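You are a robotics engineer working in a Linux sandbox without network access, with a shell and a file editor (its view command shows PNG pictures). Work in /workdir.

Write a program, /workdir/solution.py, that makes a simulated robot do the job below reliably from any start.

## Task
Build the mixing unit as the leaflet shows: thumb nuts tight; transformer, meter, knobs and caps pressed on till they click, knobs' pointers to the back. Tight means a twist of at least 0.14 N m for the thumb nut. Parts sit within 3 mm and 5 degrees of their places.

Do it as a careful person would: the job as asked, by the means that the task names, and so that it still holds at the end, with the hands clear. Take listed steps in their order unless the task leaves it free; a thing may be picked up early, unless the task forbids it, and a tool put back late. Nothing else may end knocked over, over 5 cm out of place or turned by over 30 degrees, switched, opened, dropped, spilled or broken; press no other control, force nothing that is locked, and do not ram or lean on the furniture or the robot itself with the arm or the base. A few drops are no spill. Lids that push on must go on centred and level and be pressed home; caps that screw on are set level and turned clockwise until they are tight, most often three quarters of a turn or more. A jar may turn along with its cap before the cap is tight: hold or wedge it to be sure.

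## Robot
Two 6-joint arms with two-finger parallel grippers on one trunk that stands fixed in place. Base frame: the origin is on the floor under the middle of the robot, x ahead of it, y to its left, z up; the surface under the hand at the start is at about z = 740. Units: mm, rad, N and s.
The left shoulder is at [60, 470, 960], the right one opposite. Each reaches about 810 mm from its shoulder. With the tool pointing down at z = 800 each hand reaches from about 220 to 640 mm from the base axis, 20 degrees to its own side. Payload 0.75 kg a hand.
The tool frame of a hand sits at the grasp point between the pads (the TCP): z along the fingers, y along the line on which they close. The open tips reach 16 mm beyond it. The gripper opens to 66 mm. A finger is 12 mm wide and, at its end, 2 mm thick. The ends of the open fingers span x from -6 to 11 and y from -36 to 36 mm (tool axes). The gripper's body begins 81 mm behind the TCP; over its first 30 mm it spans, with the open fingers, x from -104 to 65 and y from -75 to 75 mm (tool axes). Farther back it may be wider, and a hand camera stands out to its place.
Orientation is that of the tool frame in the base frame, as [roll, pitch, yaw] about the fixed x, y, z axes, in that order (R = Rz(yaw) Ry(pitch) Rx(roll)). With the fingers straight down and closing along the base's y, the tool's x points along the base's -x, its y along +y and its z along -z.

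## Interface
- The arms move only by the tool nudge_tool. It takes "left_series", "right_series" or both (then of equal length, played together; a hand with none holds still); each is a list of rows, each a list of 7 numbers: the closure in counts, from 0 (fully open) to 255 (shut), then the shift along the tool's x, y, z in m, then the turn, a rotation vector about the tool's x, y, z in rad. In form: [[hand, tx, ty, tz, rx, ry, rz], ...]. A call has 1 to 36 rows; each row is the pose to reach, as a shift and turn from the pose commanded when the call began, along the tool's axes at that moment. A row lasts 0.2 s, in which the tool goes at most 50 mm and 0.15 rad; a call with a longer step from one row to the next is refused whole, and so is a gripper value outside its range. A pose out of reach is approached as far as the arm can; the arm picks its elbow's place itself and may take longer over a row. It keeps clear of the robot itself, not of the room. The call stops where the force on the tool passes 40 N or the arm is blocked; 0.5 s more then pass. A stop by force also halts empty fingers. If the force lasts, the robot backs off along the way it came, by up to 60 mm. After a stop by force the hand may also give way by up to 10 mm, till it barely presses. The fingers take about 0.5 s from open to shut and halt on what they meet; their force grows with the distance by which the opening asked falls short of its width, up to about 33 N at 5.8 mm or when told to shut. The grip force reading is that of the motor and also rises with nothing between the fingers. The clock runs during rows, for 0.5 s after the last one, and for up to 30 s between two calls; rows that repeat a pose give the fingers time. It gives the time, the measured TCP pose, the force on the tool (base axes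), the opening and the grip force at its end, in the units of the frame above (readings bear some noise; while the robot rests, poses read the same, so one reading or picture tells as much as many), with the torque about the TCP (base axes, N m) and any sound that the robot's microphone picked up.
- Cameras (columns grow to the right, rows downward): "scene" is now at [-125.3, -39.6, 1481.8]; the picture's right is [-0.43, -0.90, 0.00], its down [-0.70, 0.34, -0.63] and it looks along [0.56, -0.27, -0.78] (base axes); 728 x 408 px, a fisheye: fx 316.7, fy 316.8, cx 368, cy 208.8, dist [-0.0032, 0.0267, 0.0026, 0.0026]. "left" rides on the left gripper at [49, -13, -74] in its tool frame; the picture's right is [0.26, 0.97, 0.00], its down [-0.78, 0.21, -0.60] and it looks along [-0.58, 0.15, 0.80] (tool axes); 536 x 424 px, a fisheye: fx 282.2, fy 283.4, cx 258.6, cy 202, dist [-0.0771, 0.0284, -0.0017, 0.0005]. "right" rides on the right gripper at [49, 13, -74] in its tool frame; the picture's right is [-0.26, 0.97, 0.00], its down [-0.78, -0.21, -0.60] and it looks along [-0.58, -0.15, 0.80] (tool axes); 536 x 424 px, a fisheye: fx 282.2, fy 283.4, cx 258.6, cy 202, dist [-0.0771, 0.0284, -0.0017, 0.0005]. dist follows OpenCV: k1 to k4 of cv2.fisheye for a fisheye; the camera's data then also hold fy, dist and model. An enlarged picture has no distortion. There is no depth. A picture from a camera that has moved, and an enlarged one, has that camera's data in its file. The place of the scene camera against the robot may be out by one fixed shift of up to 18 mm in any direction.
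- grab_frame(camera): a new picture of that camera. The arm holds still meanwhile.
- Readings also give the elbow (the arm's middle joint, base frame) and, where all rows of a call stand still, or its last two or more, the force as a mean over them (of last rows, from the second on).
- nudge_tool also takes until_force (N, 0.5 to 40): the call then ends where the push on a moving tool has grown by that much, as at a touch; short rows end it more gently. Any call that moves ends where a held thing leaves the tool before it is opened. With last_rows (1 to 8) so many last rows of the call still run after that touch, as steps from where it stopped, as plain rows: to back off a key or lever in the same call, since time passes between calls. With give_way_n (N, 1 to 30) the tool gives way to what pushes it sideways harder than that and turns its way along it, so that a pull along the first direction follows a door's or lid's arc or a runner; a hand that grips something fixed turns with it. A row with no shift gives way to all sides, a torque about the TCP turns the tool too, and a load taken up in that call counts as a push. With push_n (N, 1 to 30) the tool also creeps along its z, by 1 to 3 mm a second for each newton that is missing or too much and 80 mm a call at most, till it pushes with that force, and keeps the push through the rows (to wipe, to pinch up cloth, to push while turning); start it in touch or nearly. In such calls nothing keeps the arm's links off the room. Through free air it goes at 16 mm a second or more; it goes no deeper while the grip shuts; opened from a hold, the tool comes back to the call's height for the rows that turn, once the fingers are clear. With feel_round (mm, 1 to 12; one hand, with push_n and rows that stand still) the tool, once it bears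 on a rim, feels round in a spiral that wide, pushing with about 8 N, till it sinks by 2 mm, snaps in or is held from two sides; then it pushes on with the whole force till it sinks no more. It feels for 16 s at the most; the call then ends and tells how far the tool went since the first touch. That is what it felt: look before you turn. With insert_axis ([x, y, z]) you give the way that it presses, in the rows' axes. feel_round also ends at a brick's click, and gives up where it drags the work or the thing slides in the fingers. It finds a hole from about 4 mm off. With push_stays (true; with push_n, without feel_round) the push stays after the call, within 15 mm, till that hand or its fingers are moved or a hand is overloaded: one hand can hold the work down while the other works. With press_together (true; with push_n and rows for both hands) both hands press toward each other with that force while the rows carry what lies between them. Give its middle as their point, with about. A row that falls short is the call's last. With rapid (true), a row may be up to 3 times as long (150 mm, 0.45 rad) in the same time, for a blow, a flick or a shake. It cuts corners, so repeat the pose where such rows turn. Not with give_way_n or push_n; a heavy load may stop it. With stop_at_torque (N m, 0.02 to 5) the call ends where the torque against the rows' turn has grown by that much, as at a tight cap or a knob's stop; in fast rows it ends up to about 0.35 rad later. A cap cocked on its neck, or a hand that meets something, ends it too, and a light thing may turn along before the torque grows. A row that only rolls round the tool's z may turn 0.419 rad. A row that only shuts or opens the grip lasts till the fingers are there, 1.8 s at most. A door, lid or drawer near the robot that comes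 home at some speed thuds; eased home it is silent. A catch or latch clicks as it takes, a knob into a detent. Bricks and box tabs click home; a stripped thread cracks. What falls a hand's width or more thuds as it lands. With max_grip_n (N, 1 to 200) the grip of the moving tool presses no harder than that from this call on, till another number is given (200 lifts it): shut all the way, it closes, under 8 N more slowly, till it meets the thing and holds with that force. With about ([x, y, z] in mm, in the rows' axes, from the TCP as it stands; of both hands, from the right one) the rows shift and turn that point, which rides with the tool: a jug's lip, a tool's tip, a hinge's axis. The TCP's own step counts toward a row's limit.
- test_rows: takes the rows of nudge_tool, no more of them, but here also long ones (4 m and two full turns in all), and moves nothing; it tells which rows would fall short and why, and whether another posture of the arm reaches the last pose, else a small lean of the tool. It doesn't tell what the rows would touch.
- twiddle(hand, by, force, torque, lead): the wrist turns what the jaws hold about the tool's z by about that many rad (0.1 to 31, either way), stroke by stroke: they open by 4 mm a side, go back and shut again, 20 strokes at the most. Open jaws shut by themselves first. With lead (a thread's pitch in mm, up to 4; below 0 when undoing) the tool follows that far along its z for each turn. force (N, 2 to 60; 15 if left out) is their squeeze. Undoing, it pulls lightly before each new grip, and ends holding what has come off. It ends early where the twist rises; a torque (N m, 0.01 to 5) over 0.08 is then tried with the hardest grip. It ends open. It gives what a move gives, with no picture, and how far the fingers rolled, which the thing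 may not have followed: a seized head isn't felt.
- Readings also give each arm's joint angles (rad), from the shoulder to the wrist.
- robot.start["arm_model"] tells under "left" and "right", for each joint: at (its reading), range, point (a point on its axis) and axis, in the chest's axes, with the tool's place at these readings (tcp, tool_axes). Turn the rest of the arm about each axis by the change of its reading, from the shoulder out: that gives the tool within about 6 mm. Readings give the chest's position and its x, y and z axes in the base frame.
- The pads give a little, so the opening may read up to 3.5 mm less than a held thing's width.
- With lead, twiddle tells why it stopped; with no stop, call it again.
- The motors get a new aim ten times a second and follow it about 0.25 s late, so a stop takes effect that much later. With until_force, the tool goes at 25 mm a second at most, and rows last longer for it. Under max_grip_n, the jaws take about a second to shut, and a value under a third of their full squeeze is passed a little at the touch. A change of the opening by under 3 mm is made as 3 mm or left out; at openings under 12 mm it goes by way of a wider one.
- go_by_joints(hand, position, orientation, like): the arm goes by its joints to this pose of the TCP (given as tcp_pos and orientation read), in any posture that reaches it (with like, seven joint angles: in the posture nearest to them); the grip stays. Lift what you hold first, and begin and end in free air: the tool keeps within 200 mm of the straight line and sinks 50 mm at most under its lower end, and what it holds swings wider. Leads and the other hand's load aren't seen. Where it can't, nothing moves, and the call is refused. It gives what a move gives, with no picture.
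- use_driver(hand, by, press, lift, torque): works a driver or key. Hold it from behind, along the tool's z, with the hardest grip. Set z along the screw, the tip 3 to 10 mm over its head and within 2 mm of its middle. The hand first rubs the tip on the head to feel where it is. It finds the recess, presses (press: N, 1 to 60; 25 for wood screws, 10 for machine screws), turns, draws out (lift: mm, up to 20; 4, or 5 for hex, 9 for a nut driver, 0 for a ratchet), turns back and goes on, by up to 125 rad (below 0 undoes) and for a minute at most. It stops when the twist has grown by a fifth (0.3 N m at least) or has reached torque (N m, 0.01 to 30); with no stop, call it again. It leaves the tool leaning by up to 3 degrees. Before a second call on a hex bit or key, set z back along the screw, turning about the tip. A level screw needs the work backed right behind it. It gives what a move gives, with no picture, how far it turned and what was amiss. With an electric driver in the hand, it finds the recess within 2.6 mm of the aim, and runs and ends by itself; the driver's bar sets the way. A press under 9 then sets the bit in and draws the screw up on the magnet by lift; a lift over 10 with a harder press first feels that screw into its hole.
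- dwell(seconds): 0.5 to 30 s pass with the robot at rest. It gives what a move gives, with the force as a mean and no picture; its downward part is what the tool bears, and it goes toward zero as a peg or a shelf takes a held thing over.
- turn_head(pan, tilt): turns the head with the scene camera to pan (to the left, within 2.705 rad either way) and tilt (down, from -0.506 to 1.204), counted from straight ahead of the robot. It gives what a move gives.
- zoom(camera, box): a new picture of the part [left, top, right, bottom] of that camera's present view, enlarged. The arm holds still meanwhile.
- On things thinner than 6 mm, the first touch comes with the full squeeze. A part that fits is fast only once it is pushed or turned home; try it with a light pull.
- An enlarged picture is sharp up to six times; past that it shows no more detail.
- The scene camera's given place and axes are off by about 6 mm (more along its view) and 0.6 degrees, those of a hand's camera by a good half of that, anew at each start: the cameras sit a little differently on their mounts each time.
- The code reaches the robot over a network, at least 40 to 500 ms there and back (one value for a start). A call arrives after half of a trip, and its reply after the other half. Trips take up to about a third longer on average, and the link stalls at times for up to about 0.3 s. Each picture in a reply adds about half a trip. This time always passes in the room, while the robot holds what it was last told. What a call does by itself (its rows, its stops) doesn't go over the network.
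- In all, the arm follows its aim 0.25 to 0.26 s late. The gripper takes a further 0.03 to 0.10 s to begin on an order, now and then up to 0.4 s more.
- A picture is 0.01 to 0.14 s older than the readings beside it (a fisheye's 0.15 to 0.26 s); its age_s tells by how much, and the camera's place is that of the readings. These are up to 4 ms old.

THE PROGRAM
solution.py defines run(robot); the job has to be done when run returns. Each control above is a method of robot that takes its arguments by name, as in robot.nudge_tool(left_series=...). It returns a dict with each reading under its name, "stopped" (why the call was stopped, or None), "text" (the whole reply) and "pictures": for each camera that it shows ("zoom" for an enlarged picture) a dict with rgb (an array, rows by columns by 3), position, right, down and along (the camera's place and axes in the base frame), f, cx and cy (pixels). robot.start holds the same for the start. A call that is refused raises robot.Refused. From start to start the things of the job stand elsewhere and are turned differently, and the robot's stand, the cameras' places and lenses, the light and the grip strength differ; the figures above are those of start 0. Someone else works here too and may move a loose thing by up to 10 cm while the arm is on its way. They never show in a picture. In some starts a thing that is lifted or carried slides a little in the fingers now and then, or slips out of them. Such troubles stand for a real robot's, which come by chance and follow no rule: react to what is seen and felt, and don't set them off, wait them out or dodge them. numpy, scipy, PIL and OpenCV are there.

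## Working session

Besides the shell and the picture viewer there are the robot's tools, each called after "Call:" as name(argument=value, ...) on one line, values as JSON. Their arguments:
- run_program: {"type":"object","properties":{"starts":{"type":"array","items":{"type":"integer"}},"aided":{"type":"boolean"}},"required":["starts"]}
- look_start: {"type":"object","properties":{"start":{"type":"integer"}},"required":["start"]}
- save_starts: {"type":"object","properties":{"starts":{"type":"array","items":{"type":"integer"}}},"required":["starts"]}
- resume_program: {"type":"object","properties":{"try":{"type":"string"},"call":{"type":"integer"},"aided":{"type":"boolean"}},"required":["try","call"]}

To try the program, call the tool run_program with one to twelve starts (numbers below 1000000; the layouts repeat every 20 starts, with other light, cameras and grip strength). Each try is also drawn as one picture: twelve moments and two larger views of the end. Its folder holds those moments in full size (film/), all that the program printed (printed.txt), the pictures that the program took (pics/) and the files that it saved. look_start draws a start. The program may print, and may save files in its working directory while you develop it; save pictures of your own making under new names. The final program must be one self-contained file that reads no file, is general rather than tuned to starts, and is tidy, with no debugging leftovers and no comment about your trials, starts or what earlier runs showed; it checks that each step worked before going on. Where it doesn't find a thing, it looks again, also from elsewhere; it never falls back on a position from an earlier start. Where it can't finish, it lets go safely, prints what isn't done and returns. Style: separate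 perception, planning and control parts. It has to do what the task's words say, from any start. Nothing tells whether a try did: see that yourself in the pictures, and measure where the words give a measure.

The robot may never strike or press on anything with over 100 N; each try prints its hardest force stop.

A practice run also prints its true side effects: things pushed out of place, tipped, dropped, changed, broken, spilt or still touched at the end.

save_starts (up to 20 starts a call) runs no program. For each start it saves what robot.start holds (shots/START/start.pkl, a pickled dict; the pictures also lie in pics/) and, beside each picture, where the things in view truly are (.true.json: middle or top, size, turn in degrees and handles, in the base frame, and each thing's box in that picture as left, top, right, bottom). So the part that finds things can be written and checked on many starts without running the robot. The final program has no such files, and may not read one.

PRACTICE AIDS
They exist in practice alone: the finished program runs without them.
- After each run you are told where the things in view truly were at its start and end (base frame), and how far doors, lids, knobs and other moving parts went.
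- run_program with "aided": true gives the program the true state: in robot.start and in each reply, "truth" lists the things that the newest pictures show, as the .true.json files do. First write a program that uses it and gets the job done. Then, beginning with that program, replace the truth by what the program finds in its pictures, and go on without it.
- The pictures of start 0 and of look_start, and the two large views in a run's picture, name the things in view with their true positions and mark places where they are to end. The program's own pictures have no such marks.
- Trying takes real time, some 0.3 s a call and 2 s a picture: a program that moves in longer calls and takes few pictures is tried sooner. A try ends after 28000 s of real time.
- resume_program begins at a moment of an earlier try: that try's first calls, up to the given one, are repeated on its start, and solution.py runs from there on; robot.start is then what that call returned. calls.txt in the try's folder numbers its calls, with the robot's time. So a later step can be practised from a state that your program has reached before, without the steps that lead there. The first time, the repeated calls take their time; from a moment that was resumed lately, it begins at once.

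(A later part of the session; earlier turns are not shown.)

```bash
cd /workdir && cut -c1-260 $(ls -d runs/*/ | tail -1)out.txt | grep -v settle
```

```text
[189 7s]     view left ('meter', 0.9, array([452.9,  99.7, 756.9]), 107, 0, 0)
[194 13s]     view left ('meter', 0.95, array([450.7,  99.5, 755.3]), 107, 37, 0)
[194 13s] relay meter left 5.47 [10, 20] [316.13  27.93 759.7 ] 6.123233995736766e-17
[201 18s]     track 0.83 [2.67 0.44 1.25 8.2  1.63 2.37]
[203 20s]     at grip [ 0.53  0.49  0.98  0.81 -0.88  0.07]
[208 24s]     hold 0.67 [  1.3   -0.45  -1.07  41.33  36.01 -33.98] 32.4
[212 28s]     put [-1.96  1.28  1.76  2.55  0.49  0.77]
[219 33s]     view left ('meter', 0.86, array([318.5,  45.6, 759.5]), 92, 2, 0)
[223 37s]     view left ('meter', 0.86, array([319.5,  45.8, 759.3]), 89, 69, 80)
[223 37s] relay meter left 2.1 [40, 35] [325.08  45.67 750.54] 0.9702957262759965
[228 40s]     track 0.81 [ 0.14  0.43 -0.65 -1.56 -5.36  0.66]
[230 41s]     at grip [ 0.01  0.16  1.29  4.28 -0.88 -1.76]
[235 46s]     hold 0.77 [  0.11   0.26   0.94  -9.64  -5.66 -11.53] 30.8
[240 52s]     put [-1.78  1.56 -2.28  5.7   9.08 -2.5 ]
[249 59s]     view left ('meter', 0.54, array([308.6,  50.9, 761.1]), 92, 24, 1)
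[253 68s] parts [('red fader cap', [383.0, -656.0, 756.0], 0), ('blue gain knob', [345.0, -602.0, 756.0], 0), ('green gain knob', [307.0, -674.0, 757.0], 0), ('blue fader cap', [299.0, -541.0, 756.0], 2), ('yellow gain knob', [394.0, -531.0, 757.0], 0), ('mast
[259 76s]     view right ('red gain knob', 0.66, array([ 276.6, -788. ,  748.8]), 88, 4, 0)
[263 80s]     view right ('red gain knob', 0.86, array([ 276.5, -789. ,  748.4]), 86, 52, 19)
[268 86s]     view right ('master knob', 0.05, array([553.6, -72. , 762. ]), 89, 1, 0)
[272 89s]     view right ('master knob', 0.13, array([597. ,  19.3, 762.3]), 94, 9, 0)
[276 93s]     view right ('thumb nut', 0.59, array([322.9,  35.5, 758.9]), 90, 16, 99)
[280 97s]     view right ('master knob', 0.65, array([299.2,  70.1, 761.3]), 109, 38, 0)
[285 102s]     view right ('transformer', 0.38, array([645.2, -11.5, 752.6]), 100, 11, 99)
[290 106s]     view right ('transformer', 0.24, array([607.6,  55.6, 761.9]), 13, 20, 99)
[297 113s]     view left ('thumb nut', 0.55, array([636.4,  40.5, 759.2]), 68, 53, 90)
[302 118s]     view left ('transformer', 0.2, array([616.9, -35.5, 761.6]), 11, 16, 99)
[308 123s]     view left ('transformer', 0.11, array([523.6,  82.4, 760.1]), 83, 11, 99)
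[314 128s]     view left ('master knob', 0.13, array([529.6,  69.7, 762.8]), 84, 17, 0)
[319 132s]     view left ('master knob', 0.04, array([530.1,  14.5, 762.6]), 84, 4, 0)
[322 135s]     view left ('master knob', 0.03, array([523.2,  29. , 762.8]), 84, 6, 0)
[326 139s]     view left ('transformer', 0.49, array([347.3, 115.7, 752.2]), 106, 10, 99)
[329 144s]     view left ('transformer', 0.59, array([278.1,  62.3, 753.4]), 65, 25, 99)
[332 150s] parts [('red fader cap', [383.0, -656.0, 756.0], 0), ('blue gain knob', [345.0, -602.0, 756.0], 0), ('green gain knob', [307.0, -674.0, 757.0], 0), ('blue fader cap', [299.0, -541.0, 756.0], 2), ('yellow gain knob', [394.0, -531.0, 757.0], 0), ('mas
[337 155s]     view left ('thumb nut', 0.48, array([368.5,  -1.8, 758.7]), 90, 14, 99)
[341 158s]     view left ('yellow fader cap', 0.65, array([394.3, -26.3, 756. ]), 85, 21, 99)
[345 163s]     view left ('thumb nut', 0.79, array([299.4,  35.3, 760. ]), 72, 19, 99)
[350 170s] parts [('red fader cap', [383.0, -656.0, 756.0], 0), ('blue gain knob', [345.0, -602.0, 756.0], 0), ('green gain knob', [307.0, -674.0, 757.0], 0), ('blue fader cap', [299.0, -541.0, 756.0], 2), ('yellow gain knob', [394.0, -531.0, 757.0], 0), ('mas
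[354 175s]     view right ('thumb nut', 0.55, array([377. , -22.9, 759.1]), 90, 14, 99)
[358 178s]     view right ('meter', 0.77, array([380.1,  -9.9, 764.3]), 0, 56, 78)
[358 178s] fit meter 0.37 0
[363 181s]     track 0.73 [-0.69 -0.44 -0.06 -9.47  1.6   5.3 ]
[365 183s]     at grip [-0.17 -0.98 -2.7  -3.32  0.27 -0.26]
[370 186s]     hold 0.62 [ 1.03  0.06  1.38 13.32  2.98  7.65] 22.8
[376 193s]     hold 0.58 [-0.02 -0.23  0.03  9.69 -1.64  1.54] 22.8
[376 193s]     sight case 0.79 974 [ 0.25  0.88 -0.33 -3.4  -4.31  0.03]
[376 193s]     seat 0.84 226 [-0.38  0.09 -0.08] [0.03 0.02 0.12]
[381 199s]    dip 0 (0, 0) sunk 1.42 [-0.85 -0.13  6.08 -3.96  1.6   5.62] [-2.3, -0.3, 0.0]
[386 204s]     hold 0.59 [ 0.01 -0.12  0.04  0.77  1.36 -1.67] 22.8
[386 204s]     sight case 0.78 964 [-0.97 -0.02 -0.23 -4.71 -1.29 -0.73]
[386 204s]     seat 0.9 220 [0.05 0.11 0.26] [0.03 0.02 0.12]
[393 211s]    dip 1 (0, 0) sunk 2.87 [-0.56 -0.26  4.63 -3.08 11.98 -2.  ] [-2.6, -1.1, -0.7]
[394 215s]    press 6 [-0.87 -0.56 -0.72 -3.42 15.97 -3.12] [0.5, -0.2, -0.5] 0
[395 219s]    press 12 [-1.2  -0.16  1.29 -3.5  17.17 -3.09] [-2.3, -0.3, -1.7] 0
[396 223s]    press 18 [-1.27 -0.66 -1.02 -3.43 15.96 -3.14] [0.1, -1.1, 0.8] 0
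[397 227s]    press 25 [-1.32 -0.62  0.16 -2.24 14.03 -3.11] [-0.2, 0.3, -2.2] 0
[398 230s]    >> nudge_tool heard: snap
[398 230s]    press 33 [-0.92 -0.82 -2.64 -2.3  14.02 -4.15] [0.0, -0.3, -0.5] 0
[403 234s]     sight case 0.75 996 [-0.3  -0.31 -0.06 -4.9  -4.83 -0.85]
[403 234s] SEATED meter 0.71 [-1.31  0.11 -0.31 -8.94 54.06 -4.95] [('level meter', [497.0, -460.0, 779.0], [762.0, 796.0], -88.0, 0)]
[403 234s] CHECKPOINT meter call 403
[409 239s]     view right ('transformer', 0.88, array([302.7, -12.6, 759.9]), 0, 54, 99)
[409 239s] fit transformer 0.29 0
[414 242s]     track 0.81 [ 0.21  0.39  0.04 10.67 -3.57 11.41]
[417 244s]     at grip [ -0.57  -0.97  -1.69 -10.31  -1.98   7.7 ]
[422 248s]     hold 0.87 [ 1.29  0.   -0.06 -1.82  5.68 -0.04] 20.5
[428 254s]     hold 0.88 [ 0.14  0.   -0.34  2.04 -3.05  0.03] 20.5
[428 254s]     sight case 0.77 939 [ 0.56  0.42 -0.22 -2.89  5.52  0.88]
[428 254s]     seat 0.91 230 [-0.04  0.14  0.12] [0.03 0.03 0.11]
[433 261s]    dip 0 (0, 0) sunk -1.24 [  1.16   0.37   8.04  -2.98 -15.5   -5.33] [-2.4, -0.4, 2.3]
[437 265s]     hold 0.8 [ 0.02  0.01  0.07 -1.36 -0.36 -0.02] 20.5
[437 265s]     sight case 0.76 859 [-0.42 -0.01 -0.05 -2.47  2.79 -0.34]
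[437 265s]     seat 0.91 184 [0.06 0.18 0.08] [0.03 0.03 0.11]
[441 271s]    dip 1 (0, 0) sunk 3.92 [-0.9  -0.3   2.88 -9.6   3.34 -1.92] [2.0, -0.4, -1.3]
[442 274s]    press 6 [-0.21 -0.4   1.83 -9.39 -0.65 -5.  ] [-3.4, -1.1, 2.2] 0
[443 278s]    >> nudge_tool heard: snap
[443 278s]    press 12 [-0.39 -0.63  0.73 -7.3  -1.46 -7.02] [-1.0, -1.0, 0.1] 0
[444 281s]    press 18 [-0.24 -0.63  0.7  -7.14 -3.46 -7.06] [-2.0, 0.0, -0.1] 0
[445 284s]    press 25 [ -0.17  -0.66   0.47  -4.96  -6.27 -10.09] [-2.8, -0.5, -1.6] 0
[446 287s]    press 33 [  0.43  -0.2   -0.72  -2.99  -6.09 -12.07] [0.2, 0.8, 1.4] 0
[450 290s]     sight case 0.75 947 [ 1.09 -0.34 -0.41 -0.61  1.92  1.28]
[450 290s] SEATED transformer 0.85 [  0.28   0.63   0.94  15.3  -11.46   0.  ] [('copper transformer', [524.0, -359.0, 774.0], [762.0, 786.0], 36.0, 0)]
[450 290s] CHECKPOINT transformer call 450
```

```bash
cd /workdir; mkdir -p backup/src_0745; cp src/*.py backup/src_0745/; wc -l src/*.py; cat src/a_geometry.py src/b_shape.py
```

```text
   116 src/a_geometry.py
   117 src/b_shape.py
   288 src/c_things.py
   286 src/d_vision.py
    96 src/f_kinematics.py
    91 src/g_cameras.py
   166 src/h_control.py
    69 src/i_survey.py
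   190 src/j_parts.py
   152 src/k_planning.py
   176 src/l_grips.py
   192 src/m_bench.py
   304 src/n_hand.py
   162 src/p_job.py
  2405 total
import copy
import heapq
from collections import namedtuple
from functools import cached_property
from itertools import islice

import cv2
import numpy as np
from scipy.spatial import ConvexHull
from scipy.spatial.transform import Rotation

# =====================================================================================
# Geometry. Lengths are in mm, angles in rad, poses are 4 x 4 matrices.
# =====================================================================================

EX, EY, EZ = np.eye(3)
DEG = np.pi / 180


def pose(R=np.eye(3), p=(0, 0, 0)):
    T = np.eye(4)
    T[:3, :3] = R
    T[:3, 3] = p
    return T


def inv(T):
    return pose(T[:3, :3].T, -T[:3, :3].T @ T[:3, 3])


def apply(T, points):
    return np.asarray(points, float) @ T[:3, :3].T + T[:3, 3]


def unit(v):
    v = np.asarray(v, float)
    return v / (np.linalg.norm(v, axis=-1, keepdims=True) + 1e-12)


def norm(v):
    return float(np.linalg.norm(v))


def grid(*axes):
    return np.stack(np.meshgrid(*axes), -1).reshape(-1, len(axes))


def rot(vector):
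    return cv2.Rodrigues(np.asarray(vector, float))[0]


def rotvec(R):
    return Rotation.from_matrix(R[:3, :3]).as_rotvec()


def rx(a):
    return rot(EX * a)


def ry(a):
    return rot(EY * a)


def rz(a):
    return rot(EZ * a)


def wrap(a, period=2 * np.pi):
    return (a + period / 2) % period - period / 2


def heading(v):
    return float(np.arctan2(v[1], v[0]))


def angle_between(a, b):
    return float(np.arccos(np.clip(unit(a) @ unit(b), -1, 1)))


def turn_onto(a, b):
    """The least rotation that takes direction a to direction b."""
    return rot(unit(np.cross(a, b)) * angle_between(a, b))


def shifted(T, d):
    return pose(T[:3, :3], T[:3, 3] + d)


def turned(T, R, about):
    return pose(R @ T[:3, :3], R @ (T[:3, 3] - about) + about)


def flat_pose(x, y, z, yaw=0.0):
    return pose(rz(yaw), (x, y, z))


def blend(A, B, share):
    R = rot(rotvec(B[:3, :3] @ A[:3, :3].T) * share) @ A[:3, :3]
    return pose(R, A[:3, 3] + (B[:3, 3] - A[:3, 3]) * share)


def gap(A, B):
    """Distance and angle between two poses."""
    return norm(A[:3, 3] - B[:3, 3]), norm(rotvec(A[:3, :3] @ B[:3, :3].T))


def difference(A, B):
    """The shift and the turn, in base axes, that lead from pose B to pose A."""
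    return np.r_[A[:3, 3] - B[:3, 3], rotvec(A[:3, :3] @ B[:3, :3].T)]


def twists(origins, axes, point):
    """How a point shifts and turns per unit of turn about each axis: one column an axis."""
    return np.c_[np.cross(axes, point - origins), axes].T


class Shape:
    """A rigid thing made of boxes, upright cylinders and convex blocks, with the edges that it shows."""

    def __init__(self, step):
        self.step = step
        self.rows = np.zeros((0, 11))
        self.boxes = np.zeros((0, 6))
        self.cylinders = np.zeros((0, 5))
        self.blocks = []
        self.marks = np.zeros((0, 3, 3))
        self.bounds = np.array([[np.inf] * 3, [-np.inf] * 3])

    def _enclose(self, x, y, z0, z1, dx, dy):
        self.bounds = np.array([np.minimum(self.bounds[0], (x - dx / 2, y - dy / 2, z0)),
                                np.maximum(self.bounds[1], (x + dx / 2, y + dy / 2, z1))])

    def _add(self, points, tangents, facing=(0, 0, 0), radius=0.0, weight=1.0):
        rows = np.zeros((len(points), 11))
        rows[:, :3], rows[:, 3:6], rows[:, 6:9], rows[:, 9], rows[:, 10] = points, tangents, facing, radius, weight
        self.rows = np.vstack([self.rows, rows])

    def line(self, a, b, **more):
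        a, b = np.asarray(a, float), np.asarray(b, float)
        n = max(2, int(norm(b - a) / self.step + 0.537))
        self._add(a + (b - a) * ((np.arange(n) + 0.5) / n)[:, None], unit(b - a), **more)

    def loop(self, corners, **more):
        for a, b in zip(corners, np.roll(corners, -1, 0)):
            self.line(a, b, **more)

    def rectangle(self, x, y, z, dx, dy, **more):
        self.loop([(x + i * dx / 2, y + j * dy / 2, z) for i, j in ((1, 1), (-1, 1), (-1, -1), (1, -1))], **more)

    def circle(self, x, y, z, diameter, **more):
        n = max(10, int(np.pi * diameter / self.step + 0.537))
        a = np.arange(n) * 2 * np.pi / n
        out = np.c_[np.cos(a), np.sin(a), 0 * a]
        self._add((x, y, z) + out * diameter / 2, np.cross(EZ, out), **more)

    def box(self, x, y, z0, z1, dx, dy, edges="tsb", **more):
        """edges: t for those of the top, s for the upright ones, b for those of the bottom."""
        self._enclose(x, y, z0, z1, dx, dy)
        self.boxes = np.vstack([self.boxes, [x, y, (z0 + z1) / 2, dx / 2, dy / 2, (z1 - z0) / 2]])
        for z in [z1] * ("t" in edges) + [z0] * ("b" in edges):
            self.rectangle(x, y, z, dx, dy, **more)
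        for i, j in ((1, 1), (-1, 1), (-1, -1), (1, -1)) * ("s" in edges):
            self.line((x + i * dx / 2, y + j * dy / 2, z0), (x + i * dx / 2, y + j * dy / 2, z1), **more)

    def cylinder(self, x, y, z0, z1, diameter, edges="tsb", **more):
        self._enclose(x, y, z0, z1, diameter, diameter)
        self.cylinders = np.vstack([self.cylinders, [x, y, z0, z1, diameter / 2]])
        for z in [z1] * ("t" in edges) + [z0] * ("b" in edges):
            self.circle(x, y, z, diameter, **more)
        for side in (1, -1) * ("s" in edges):
            self.line((x, y, z0), (x, y, z1), radius=side * diameter / 2, **more)

    def mark(self, light, dark, facing):
        """Pairs of spots on a face, of which the first are the lighter."""
        self.marks = np.vstack([self.marks, np.stack(np.broadcast_arrays(light, dark, facing), 1)])

    def block(self, corners):
        self.blocks.append(ConvexHull(corners).equations)

    def add(self, other, at, edges=True):
        """Takes in another shape that stands unturned at a place."""
        x, y, z = at
        self.rows = np.vstack([self.rows, (other.rows + np.r_[at, np.zeros(8)])[:None if edges else 0]])
        self.boxes = np.vstack([self.boxes, other.boxes + (x, y, z, 0, 0, 0)])
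        self.cylinders = np.vstack([self.cylinders, other.cylinders + (x, y, z, z, 0)])
        self.bounds = np.array([np.minimum(self.bounds[0], other.bounds[0] + at),
                                np.maximum(self.bounds[1], other.bounds[1] + at)])

    def hides(self, points, eye, margin=-0.2):
        """Which of the lines from the points to the eye pass through the shape, grown by the margin."""
        d = eye - points
        d = np.where(np.abs(d) < 1e-6, 1e-6, d)
        hidden = np.zeros(len(points), bool)
        if len(self.boxes):
            offset = (self.boxes[:, :3] - points[:, None]) / d[:, None]
            half = np.abs((self.boxes[:, 3:] + margin) / d[:, None])
            hidden |= (np.maximum((offset - half).max(2), 0) < np.minimum((offset + half).min(2), 1)).any(1)
        if len(self.cylinders):
            c = self.cylinders
            offset = c[:, :2] - points[:, None, :2]
            dd = (d[:, :2] ** 2).sum(1)[:, None]
            mid = (offset * d[:, None, :2]).sum(2) / dd
            half2 = mid ** 2 - ((offset ** 2).sum(2) - (c[:, 4] + margin) ** 2) / dd
            half = np.sqrt(np.maximum(half2, 0))
            za, zb = ((z - points[:, 2:]) / d[:, 2:] for z in (c[:, 2] - margin, c[:, 3] + margin))
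            enter = np.maximum(np.maximum(mid - half, np.minimum(za, zb)), 0)
            hidden |= (enter < np.minimum(np.minimum(mid + half, np.maximum(za, zb)), 1)).any(1)
        for faces in self.blocks:
            rate = d @ faces[:, :3].T
            t = (margin - points @ faces[:, :3].T - faces[:, 3]) / np.where(np.abs(rate) < 1e-9, 1e-9, rate)
            enter, leave = np.where(rate < 0, t, 0).max(1), np.where(rate >= 0, t, 1).min(1)
            hidden |= np.maximum(enter, 0) < np.minimum(leave, 1)
        return hidden

    def distance(self, points):
        """Distance of each point from the boxes and cylinders; it is negative inside them."""
        b, c = self.boxes, self.cylinders
        P = points[:, None]
        beyond_box = np.abs(P - b[:, :3]) - b[:, 3:]
        beyond_cylinder = np.dstack([np.linalg.norm(P[..., :2] - c[:, :2], axis=2) - c[:, 4],
                                     np.maximum(c[:, 2] - P[..., 2], P[..., 2] - c[:, 3])])
        return np.hstack([np.linalg.norm(np.maximum(d, 0), axis=2) + np.minimum(d.max(2), 0)
                          for d in (beyond_box, beyond_cylinder)]).min(1)

    def edge_points(self, eye):
        """All edge points, with the outlines of cylinders placed as seen from the eye."""
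        points, radius = self.rows[:, :3], self.rows[:, 9:10]
        to_eye = (eye - points) * (1, 1, 0)
        c = np.clip(np.abs(radius) / (np.linalg.norm(to_eye, axis=1, keepdims=True) + 1e-9), 0, 1)
        u = unit(to_eye)
        return points + np.abs(radius) * c * u + radius * np.sqrt(1 - c * c) * np.cross(EZ, u)
```

```bash
cd /workdir; cat src/c_things.py
```

```text
# =====================================================================================
# The kit, the hand and the workplace. In a thing's own frame x points to the back,
# y to the left and z up, from the middle of its underside.
# =====================================================================================

TABLE_TOP = 740.0
MAT_TOP = 748.0
MAT_SIZE = (339.0, 878.5)
TABLE_AREA = ((-215.0, -482.0), (160.0, 530.0))
CHANNELS = {"red": 80.0, "yellow": 44.0, "green": 8.0, "blue": -28.0}
GAIN_X = 22.0
MASTER_AT = (-40.0, -74.0)
METER_AT = (28.0, -74.0)
TRANSFORMER_AT = (58.0, 26.0)
FADER_X = -38.0
TANG_X = dict(zip(CHANNELS, (-46.7, -31.0, -53.0, -37.0)))
STUDS = [(77.0, 117.0), (-77.0, -117.0), (77.0, -117.0), (-77.0, 117.0)]
PEGS = [(66.0, 97.0), (66.0, -97.0), (-66.0, 97.0)]
POTS = [(GAIN_X, y) for y in CHANNELS.values()] + [MASTER_AT]
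BOARD_LEVEL, PEG_TOP, PANEL_LEVEL, STUD_TOP = 11.3, 17.0, 43.0, 55.0
CASE_RIM, BOARD_THICKNESS, PANEL_THICKNESS = 42.3, 1.6, 2.5
SHAFT_TOP, TANG_TOP = 46.5, 47.5


def mat_shape():
    s = Shape(8.0)
    s.box(0, 0, TABLE_TOP - MAT_TOP, 0, *MAT_SIZE, edges="tb")
    return s


def case_shape(step=2.5):
    s = Shape(step)
    a, b, wall, top, floor = 89.7, 129.6, 2.3, CASE_RIM, 5.6
    s.box(0, 0, 0, floor, 2 * a, 2 * b, edges="")
    for j in (1, -1):
        s.box(0, j * (b - wall / 2), 0, top, 2 * a, wall, edges="")
        s.box(j * (a - wall / 2), 0, 0, top, wall, 2 * b, edges="")
        for i in (1, -1):
            s.line((i * a, j * b, 3), (i * a, j * b, top))
            s.cylinder(i * 66, j * 97, floor, BOARD_LEVEL, 11.7, edges="tb")
    for x, y in STUDS:
        s.cylinder(x, y, floor, PANEL_LEVEL, 10.3, edges="ts")
        s.cylinder(x, y, PANEL_LEVEL, STUD_TOP - 1, 4.9, edges="s")
        s.circle(x, y, STUD_TOP, 3.0)
    for x, y in PEGS:
        s.cylinder(x, y, BOARD_LEVEL, PEG_TOP - 1, 5.9, edges="s")
        s.circle(x, y, PEG_TOP, 5.0)
    s.rectangle(0, 0, top, 2 * a, 2 * b)
    s.rectangle(0, 0, top, 2 * (a - wall), 2 * (b - wall))
    s.rectangle(0, 0, floor, 2 * (a - wall), 2 * (b - wall), weight=0.3)
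    s.rectangle(0, 0, 3.3, 2 * a, 2 * b, weight=0.3)
    s.loop([(-a - 0.3, y, z) for y, z in ((60, 16.1), (-60, 16.1), (-60, 31), (60, 31))], facing=-EX)
    return s


def board_shape(step=2.5):
    s = Shape(step)
    z = BOARD_THICKNESS
    s.box(0, 0, 0, z, 150, 210, edges="t")
    for x, y in PEGS:
        s.circle(x, y, z, 7.2, facing=EZ)
    for x, y in POTS:
        s.box(x, y, z, 16.6, 15.7, 15.7)
        s.cylinder(x, y, 16.6, 34.9, 8.1)
        s.cylinder(x, y, 34.9, SHAFT_TOP - 1, 5.7, edges="s")
        s.circle(x, y, SHAFT_TOP, 3.7)
    for colour, y in CHANNELS.items():
        s.box(FADER_X, y, z, 18.6, 59.7, 11.7)
        s.box(TANG_X[colour], y, 18.6, 38.2, 9.0, 2.1, edges="ts")
        s.box(TANG_X[colour], y, 38.2, TANG_TOP, 4.2, 2.1, edges="ts")
        s.cylinder(4, y - 12, z, 11, 5.5)
    s.cylinder(*TRANSFORMER_AT, z, 8.4, 28.8, edges="tb")
    s.circle(*TRANSFORMER_AT, 8.4, 22.6)
    x, y = METER_AT
    a, b, wall, slit = 15.3, 19.3, 2.8, 5.1
    for j in (1, -1):
        s.box(x, y + j * (b - wall / 2), z, 9.1, 2 * a, wall, edges="")
        for i in (1, -1):
            s.box(x + i * (a - wall / 2), y + j * (b + slit) / 2, z, 9.1, wall, b - slit, edges="")
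        for level in (z, 9.1):
            s.loop([(x + u, y + j * v, level) for u, v in (
                (a, slit), (a, b), (-a, b), (-a, slit), (wall - a, slit), (wall - a, b - wall),
                (a - wall, b - wall), (a - wall, slit))])
    return s


def panel_shape():
    s = Shape(2.5)
    z = PANEL_THICKNESS
    s.box(0, 0, 0, z, 180, 260, edges="t")
    for x, y in STUDS:
        s.circle(x, y, z, 5.9, facing=EZ)
    for x, y in POTS:
        s.circle(x, y, z, 10.2, facing=EZ)
    for y in CHANNELS.values():
        s.rectangle(-40, y, z, 51.8, 4.6, facing=EZ)
        s.rectangle(50.4, y - 0.27, z, 14, 28, facing=EZ)
        s.rectangle(-75.75, y - 0.27, z, 8.3, 28, facing=EZ)
    s.rectangle(*METER_AT, z, 26.5, 34.5, facing=EZ)
    for y in (117, -117):
        s.box(0, y, 28.5, 36.5, 72, 8, edges="")
        for x in (32, -32):
            s.cylinder(x, y, z, 28.5, 8, edges="s")
    return s


def room_shape():
    """The table, the door jamb on its left and the leaning leaflet, in the frame of the mat."""
    s = Shape(1.0)
    s.box(0, 0, -500, TABLE_TOP - MAT_TOP, 2000, 2000, edges="")
    s.box(0, 0, -500, 0, *MAT_SIZE, edges="")
    s.box(462, 618, -500, 1500, 1000, 160, edges="")
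    for low in range(0, 280, 40):
        s.box(284 + 0.4 * low, 0, low, low + 40, 200, 440, edges="")
    return s


def stand_shape():
    s = Shape(1.0)
    s.box(-200, 0, 0, 835, 790, 1400, edges="")
    return s


MAT, CASE, BOARD, PANEL = mat_shape(), case_shape(), board_shape(), panel_shape()
ROOM, STAND = room_shape(), stand_shape()


class Kind:
    """A kind of small part.

    Its plain body, a box or a cylinder from the height low to the top, is what a search looks for. The whole
    shape then tells which way round the part is; a turn by period about its axis leaves it as it was.
    """

    def __init__(self, name, size, colours, period, add_details, is_round=True, low=0.0):
        self.name, self.colours, self.period, self.is_round, self.low = name, colours, period, is_round, low
        self.size = np.array(size, float)
        self.height = size[2]
        self.middle = np.array([0, 0, (low + self.height) / 2])
        self.plain, self.shape = Shape(1.5), Shape(0.8)
        if not period:
            add_details(self.plain, size[0], self.height)
        elif is_round:
            self.plain.cylinder(0, 0, 0, self.height, size[0])
        else:
            self.plain.box(0, 0, 0, self.height, *size[:2])
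        add_details(self.shape, size[0], self.height)
        spins = np.arange(0, period, 5 * DEG if is_round else np.pi) if period else [0]
        self.turns = np.array([[turned(np.eye(4), rx(flip) @ rz(spin), self.middle) for spin in spins]
                               for flip in (0, np.pi)])
        self.skin = self.shape.edge_points(EX * 1e3)[::2]

    def resting_turns(self):
        """How the plain body may lie on a level top, up to a turn about the upright."""
        turns = [np.eye(3), rx(np.pi / 2)] + [ry(np.pi / 2)] * (not self.is_round)
        return turns + [R @ rx(np.pi) for R in turns] * (self.low > 0)


def nut_details(s, diameter, top):
    s.cylinder(0, 0, 3.9, top, diameter)
    s.cylinder(0, 0, 0, 3.9, 14.4)
    for z, facing in ((top, EZ), (0, -EZ)):
        s.circle(0, 0, z, 5.5, facing=facing)
        s.mark(grid([-4, 4], [-4, 0, 4], [z]), z * EZ, facing)


def transformer_details(s, diameter, top):
    s.cylinder(0, 0, 1.5, top - 1, diameter, edges="ts", weight=0.6)
    s.circle(0, 0, 1.5, diameter, facing=EZ, weight=0.4)
    s.cylinder(0, 0, top - 1, top, diameter - 2, edges="t")
    s.cylinder(0, 0, 0, 1.5, diameter - 2.5, edges="")
    s.circle(0, 0, 0, diameter - 2.5, facing=-EZ)


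def knob_details(s, diameter, top):
    r = diameter / 2
    s.cylinder(0, 0, 0, top - 1, diameter)
    s.cylinder(0, 0, top - 1, top, diameter - 2, edges="t", weight=0.7)
    s.circle(0, 0, 0, 6.7, facing=-EZ)
    s.rectangle((r - 1) / 2, 0, top + 0.3, r - 1, 2.2, facing=EZ, weight=2.0)
    pointer, stripe = grid(np.linspace(2, r - 2.5, 4), [0], [top]), grid([r], [0], np.linspace(5, 13, 3))
    for side in (1, -1):
        s.line((r + 0.2, side * 1.1, 2), (r + 0.2, side * 1.1, top - 2), facing=EX)
        s.mark(pointer, pointer + side * 2.5 * EY, EZ)
        s.mark(stripe, stripe @ rz(side * 3 / r), EX)


def cap_details(s, length, top):
    s.box(0, 0, 0, 9.8, length, 15, edges="sb")
    s.rectangle(0, 0, 9.8, length, 15, weight=0.6)
    s.box(0, 0, 9.8, top - 0.3, length - 0.3, 14.5, edges="ts")
    s.rectangle(0, 0, top + 0.2, 2.1, 13, facing=EZ, weight=2.0)
    s.rectangle(0, 0, 0, 7.2, 3.5, facing=-EZ, weight=0.5)
    stripe = grid([0], np.linspace(-5, 5, 4), [top])
    for side in (1, -1):
        s.mark(stripe, stripe + side * 3 * EX, EZ)


def meter_details(s, depth, top):
    s.box(0, 0, 0.3, top - 0.4, depth, 31.4)
    s.rectangle(1, 0, top - 0.2, 18, 29, facing=EZ)
    across = np.linspace(-12, 12, 12)
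    s.mark(grid([8], across, [top]), grid([-9.8], across, [top]), EZ)


NUT = Kind("thumb nut", (21.55, 21.55, 13), ("orange", "yellow"), 0, nut_details, low=4)
TRANSFORMER = Kind("transformer", (21.85, 21.85, 24), ("orange", "yellow"), 0, transformer_details)
METER = Kind("meter", (23.4, 31.4, 33.8), ("black",), 2 * np.pi, meter_details, is_round=False)
MASTER = Kind("master knob", (27.8, 27.8, 17), ("black",), 2 * np.pi, knob_details)
KNOB = Kind("gain knob", (19.85, 19.85, 17), tuple(CHANNELS), 2 * np.pi, knob_details)
CAP = Kind("fader cap", (21.6, 15, 15), tuple(CHANNELS), np.pi, cap_details, is_round=False)
KINDS = (NUT, TRANSFORMER, METER, MASTER, KNOB, CAP)


class Seat:
    """The place of a part on the unit. The part meets it entry mm higher up, and is in once it has sunk by depth."""

    def __init__(self, kind, colour, at, level, top, depth):
        self.kind, self.colour, self.depth = kind, colour, depth
        self.place = pose(p=(*at, level))
        self.entry = top - level
        self.name = f"{colour} {kind.name}" if colour else kind.name

    def takes(self, part):
        return part.kind is self.kind and self.colour in (None, part.colour)

    def shape_on(self, unit_shape):
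        """The unit's shape with only the edges of this seat, finely drawn."""
        s, fine = copy.copy(unit_shape), case_shape(0.7)
        fine.add(board_shape(0.7), (0, 0, BOARD_LEVEL))
        offsets = fine.rows[:, :3] - self.place[:3, 3]
        near = (np.abs(offsets[:, :2]) < self.kind.size[:2] / 2 + 4).all(1) & (offsets[:, 2] > 0.3)
        s.step, s.rows = fine.step, fine.rows[near]
        return s


ON_BOARD, ON_PANEL = BOARD_LEVEL + BOARD_THICKNESS, PANEL_LEVEL + PANEL_THICKNESS
BOARD_SEATS = [Seat(METER, None, METER_AT, ON_BOARD, BOARD_LEVEL + 9.1, 1.5),
               Seat(TRANSFORMER, None, TRANSFORMER_AT, ON_BOARD, BOARD_LEVEL + 8.4, 1.5)]
NUT_SEATS = [Seat(NUT, None, at, ON_PANEL, STUD_TOP, 1.0) for at in STUDS]
KNOB_SEATS = [Seat(KNOB if colour else MASTER, colour, at, ON_PANEL + 1.5, BOARD_LEVEL + SHAFT_TOP, 2.0)
              for colour, at in zip([None, *CHANNELS], POTS[-1:] + POTS)]
CAP_SEATS = [Seat(CAP, colour, (TANG_X[colour], y), ON_PANEL + 3.5, BOARD_LEVEL + TANG_TOP, 2.0)
             for colour, y in CHANNELS.items()]

TIP = 17.5
PAD = np.array([3.0, 0.0, TIP])
FULL_OPENING = 66.0


def finger_point(side, opening, x, z, outward=0.0):
    """A point on or behind the inner face of a finger, in the tool's frame."""
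    return np.array([x - 0.75 + 0.0043 * z, side * (opening / 2 + 0.14 + 0.099 * (16 - z) + 0.008 * x + outward), z])


def finger_blocks(side, opening):
    """The corners of two convex blocks that enclose a finger."""
    tip = [(9.1, TIP, 0), (-1, TIP, 0), (9.1, TIP, 1.6), (-1, TIP, 1.6)]
    waist = [(18.3, -30, 0), (-17.6, -30, 0), (18.3, -30, 18.4), (-17.6, -30, 12)]
    root = [(28, -46, 0), (28, -46, 18), (-25, -50, 0), (22, -81, 0), (22, -81, 18), (-25, -81, 0), (-25, -81, 18)]
    return [np.array([finger_point(side, opening, *c) for c in corners]) for corners in (tip + waist, waist + root)]


def fingers_shape(opening):
    s = Shape(1.0)
    for side in (1, -1):
        def at(*place):
            return finger_point(side, opening, *place)
        inward = -side * EY
        s.line(at(9.09, 17.97), at(-1, 17.88), facing=inward)
        s.line(at(-1, 17.88), at(-24.5, -50), facing=inward)
        s.line(at(2.82, 0.1), at(-13.8, -48), facing=inward)
        s.line(at(2.82, 0.1), at(9.9, -36), facing=inward)
        s.line(at(9.09, 17.97), at(18.3, -30), facing=inward, weight=0.3)
        s.line(at(9.09, 17.97, 1.57), at(15.54, -15.6, 13.35), weight=0.5)
    return s


def hand_shape(opening):
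    """What the hand hides from its own camera."""
    s = Shape(1.0)
    for side in (1, -1):
        for corners in finger_blocks(side, opening):
            s.block(corners)
    s.box(-45, 0, -130, -72, 130, 150, edges="")
    return s
```

```bash
cd /workdir; cat src/h_control.py
```

```text
# =====================================================================================
# Control: moving one soft arm to true poses
# =====================================================================================

STIFFNESS = np.array([90.0, 330.0, 300.0, 25.0, 130.0, 10.0])
SCATTER = np.array([0.9, 1.5, 3.0, 1.5, 2.5, 1.7]) * 1e-3
NO_LOAD = (np.zeros(3), np.zeros(3))
ROW_SHIFT, ROW_TURN, MOST_ROWS = 48.0, 0.14, 36


class Arm:
    """One arm with its hand. Its joints stop short of their aims, so each move allows for that lag."""

    def __init__(self, robot, name):
        self.robot, self.name = robot, name
        self.linkage = Linkage(name)
        self.calibration = Calibration(self.linkage)
        self.reply = robot.start
        self.read = self.aim = self._read_pose()
        self.closure = 0
        self.trim = np.zeros((2, 6))
        self.load = NO_LOAD
        self.clicks = 0

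    def reading(self, key):
        return self.reply[f"{self.name}_{key}"]

    def _read_pose(self):
        return pose(Rotation.from_euler("xyz", self.reading("orientation")).as_matrix(), self.reading("tcp_pos"))

    def _take(self, reply, aim):
        """Notes a reply; gives whether the call ran freely to its end."""
        self.reply = reply
        self.read = self._read_pose()
        self.aim = self.read if reply["stopped"] or aim is None else aim
        self.clicks += "click" in reply["text"].lower()
        return not reply["stopped"] and "leant on" not in reply["text"]

    @property
    def joints(self):
        return self.linkage.inverse(self.read)

    @property
    def tool(self):
        return self.calibration.true_pose(self.joints)

    @property
    def shoulder(self):
        return self.linkage.shoulder + self.calibration.errors[:3]

    @property
    def opening(self):
        return self.reading("opening")

    def jacobian(self, q, point):
        origins, axes, read = self.linkage.frames(q)
        return twists(origins, axes, apply(read, point))

    def give(self, q, point, force):
        """How far each joint yields to a force in N on a point of the tool."""
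        return force @ self.jacobian(q, point)[:3] / 1000 / STIFFNESS

    def lag(self, q, way):
        """Where each joint comes to rest against its aim when it moves this way (1, -1, or 0 for not at all)."""
        reach = norm(self.linkage.wrist_offset(self.linkage.forward(q))[:2])
        sag = np.array([0, 4.5 + 0.0335 * reach, 5, 0, 1, 0]) * 1e-3 + self.give(q, *self.load)
        friction = np.array([2.3, 4.5 + 0.018 * reach, 6, 2.8, 4, 2.5]) * 1e-3
        return sag - way * friction + ((1 + way) * self.trim[0] + (1 - way) * self.trim[1]) / 2

    def send(self, aims, **options):
        """Runs rows to these commanded poses, with more rows where a step is too long."""
        path = [self.aim]
        for T in aims:
            shift, turn = gap(T, path[-1])
            n = int(max(shift / ROW_SHIFT, turn / ROW_TURN)) + 1
            path += [blend(path[-1], T, k / n) for k in range(1, n + 1)]
        for first in range(1, len(path), MOST_ROWS):
            chunk = path[first:first + MOST_ROWS]
            rows = [[int(self.closure), *(D[:3, 3] / 1000).tolist(), *rotvec(D).tolist()]
                    for D in inv(self.aim) @ np.array(chunk)]
            if not self._take(self.robot.nudge_tool(**{f"{self.name}_series": rows}, **options), chunk[-1]):
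                return False
        return True

    def swing(self, q):
        """Goes through free air by the joints."""
        way = np.tanh((q - self.joints) / 0.05)
        aim = self.linkage.forward(q - self.lag(q, way))
        return self._take(self.robot.go_by_joints(
            hand=self.name, position=aim[:3, 3].tolist(),
            orientation=Rotation.from_matrix(aim[:3, :3]).as_euler("xyz").tolist(),
            like=np.insert(q, 2, 0.0).tolist()), aim)

    def follow(self, path, push=0.0, free=True):
        """Leads the joints along a path, with a downward push that grows to so many N.

        At the end the aims go back to the middle of the friction, where the joints do not creep.
        """
        stops = np.array([self.joints, *path])
        ways = np.sign(np.diff(stops, axis=0)) * (np.ptp(stops, axis=0) > 3e-4)
        aims = [q - self.lag(q, way) for q, way in zip(stops, [ways[0], *ways])]
        pushes = push * np.array([0.25, 0.5, 0.75, 1, 1, 1, 0.5] if push else [0])
        aims += [aims[-1] + self.give(stops[-1], PAD, -force * EZ) for force in pushes]
        aims += [stops[-1] - self.lag(stops[-1], 0)]
        done = self.send([self.linkage.forward(q) for q in aims])
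        if done and free:
            miss = np.clip(self.joints - stops[-1], -0.01, 0.01)
            self.trim += 0.3 * miss * np.array([ways[-1] > 0, ways[-1] < 0])
        return done

    def glide(self, T, stride=12.0, **how):
        """Goes straight to a true pose, and slows down towards it."""
        start = self.tool
        shift, turn = gap(T, start)
        shares = 1 - np.linspace(1, 0, int(max(shift, 200 * turn) / stride) + 3)[1:] ** 2
        return self.follow([self.calibration.joints_for(blend(start, T, share)) for share in shares], **how)

    def settle(self, T, point=PAD, lever=25.0, within=0.0, tries=5):
        """Sets a point of the tool right for a dip, with the few joints that do it best.

        A turn counts as much as it moves something lever mm from the point.
        """
        for _ in range(tries):
            q = self.joints
            J = self.jacobian(q, point)
            weights = np.diag([1, 1, 0.35, lever / 2, lever / 2, lever])
            weights[:2, 2] = -J[:2, 1] / J[2, 1]
            wanted = weights @ difference(T @ pose(p=point), self.tool @ pose(p=point))
            choices = []
            for used in grid(*[(0, 1)] * 6):
                A = weights @ J * used
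                step = np.linalg.solve(A.T @ A + 100 * np.eye(6), A.T @ wanted)
                choices.append((norm(A @ step - wanted) ** 2 + norm(A * SCATTER) ** 2 + 100 * step @ step, step))
            step = min(choices, key=lambda choice: choice[0])[1]
            log('      settle', wanted, step * 1e3)
            if norm(wanted) < within or not step.any():
                break
            self.follow([q + 0.7 * step, q + step])

    def dipped(self, q, depth):
        """The joints after the shoulder alone has lowered the tool; no other move is as true to its line."""
        return q - np.eye(6)[1] * depth / self.jacobian(q, PAD)[2, 1]

    def before_dip(self, T, depth):
        return self.calibration.true_pose(self.dipped(self.calibration.joints_for(T), -depth))

    def dip(self, depth):
        q = self.joints
        return self.follow([self.dipped(q, d) for d in np.linspace(0, depth, int(abs(depth) / 2.5) + 2)[1:]], free=False)

    def sink(self, depth, push=0.0):
        """Goes straight down from where it is, as far as it can."""
        return self.glide(shifted(self.tool, -depth * EZ), 4.0, push=push, free=False)

    def slacken(self):
        return self.send([self.linkage.forward(self.joints - self.lag(self.joints, 0))])

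    def open_to(self, opening):
        self.closure = int(np.clip(round(255 * (1 - opening / FULL_OPENING)), 0, 255))
        return self.send([self.aim] * 3)

    def shut(self):
        self.open_to(0.0)
        return self.opening
```

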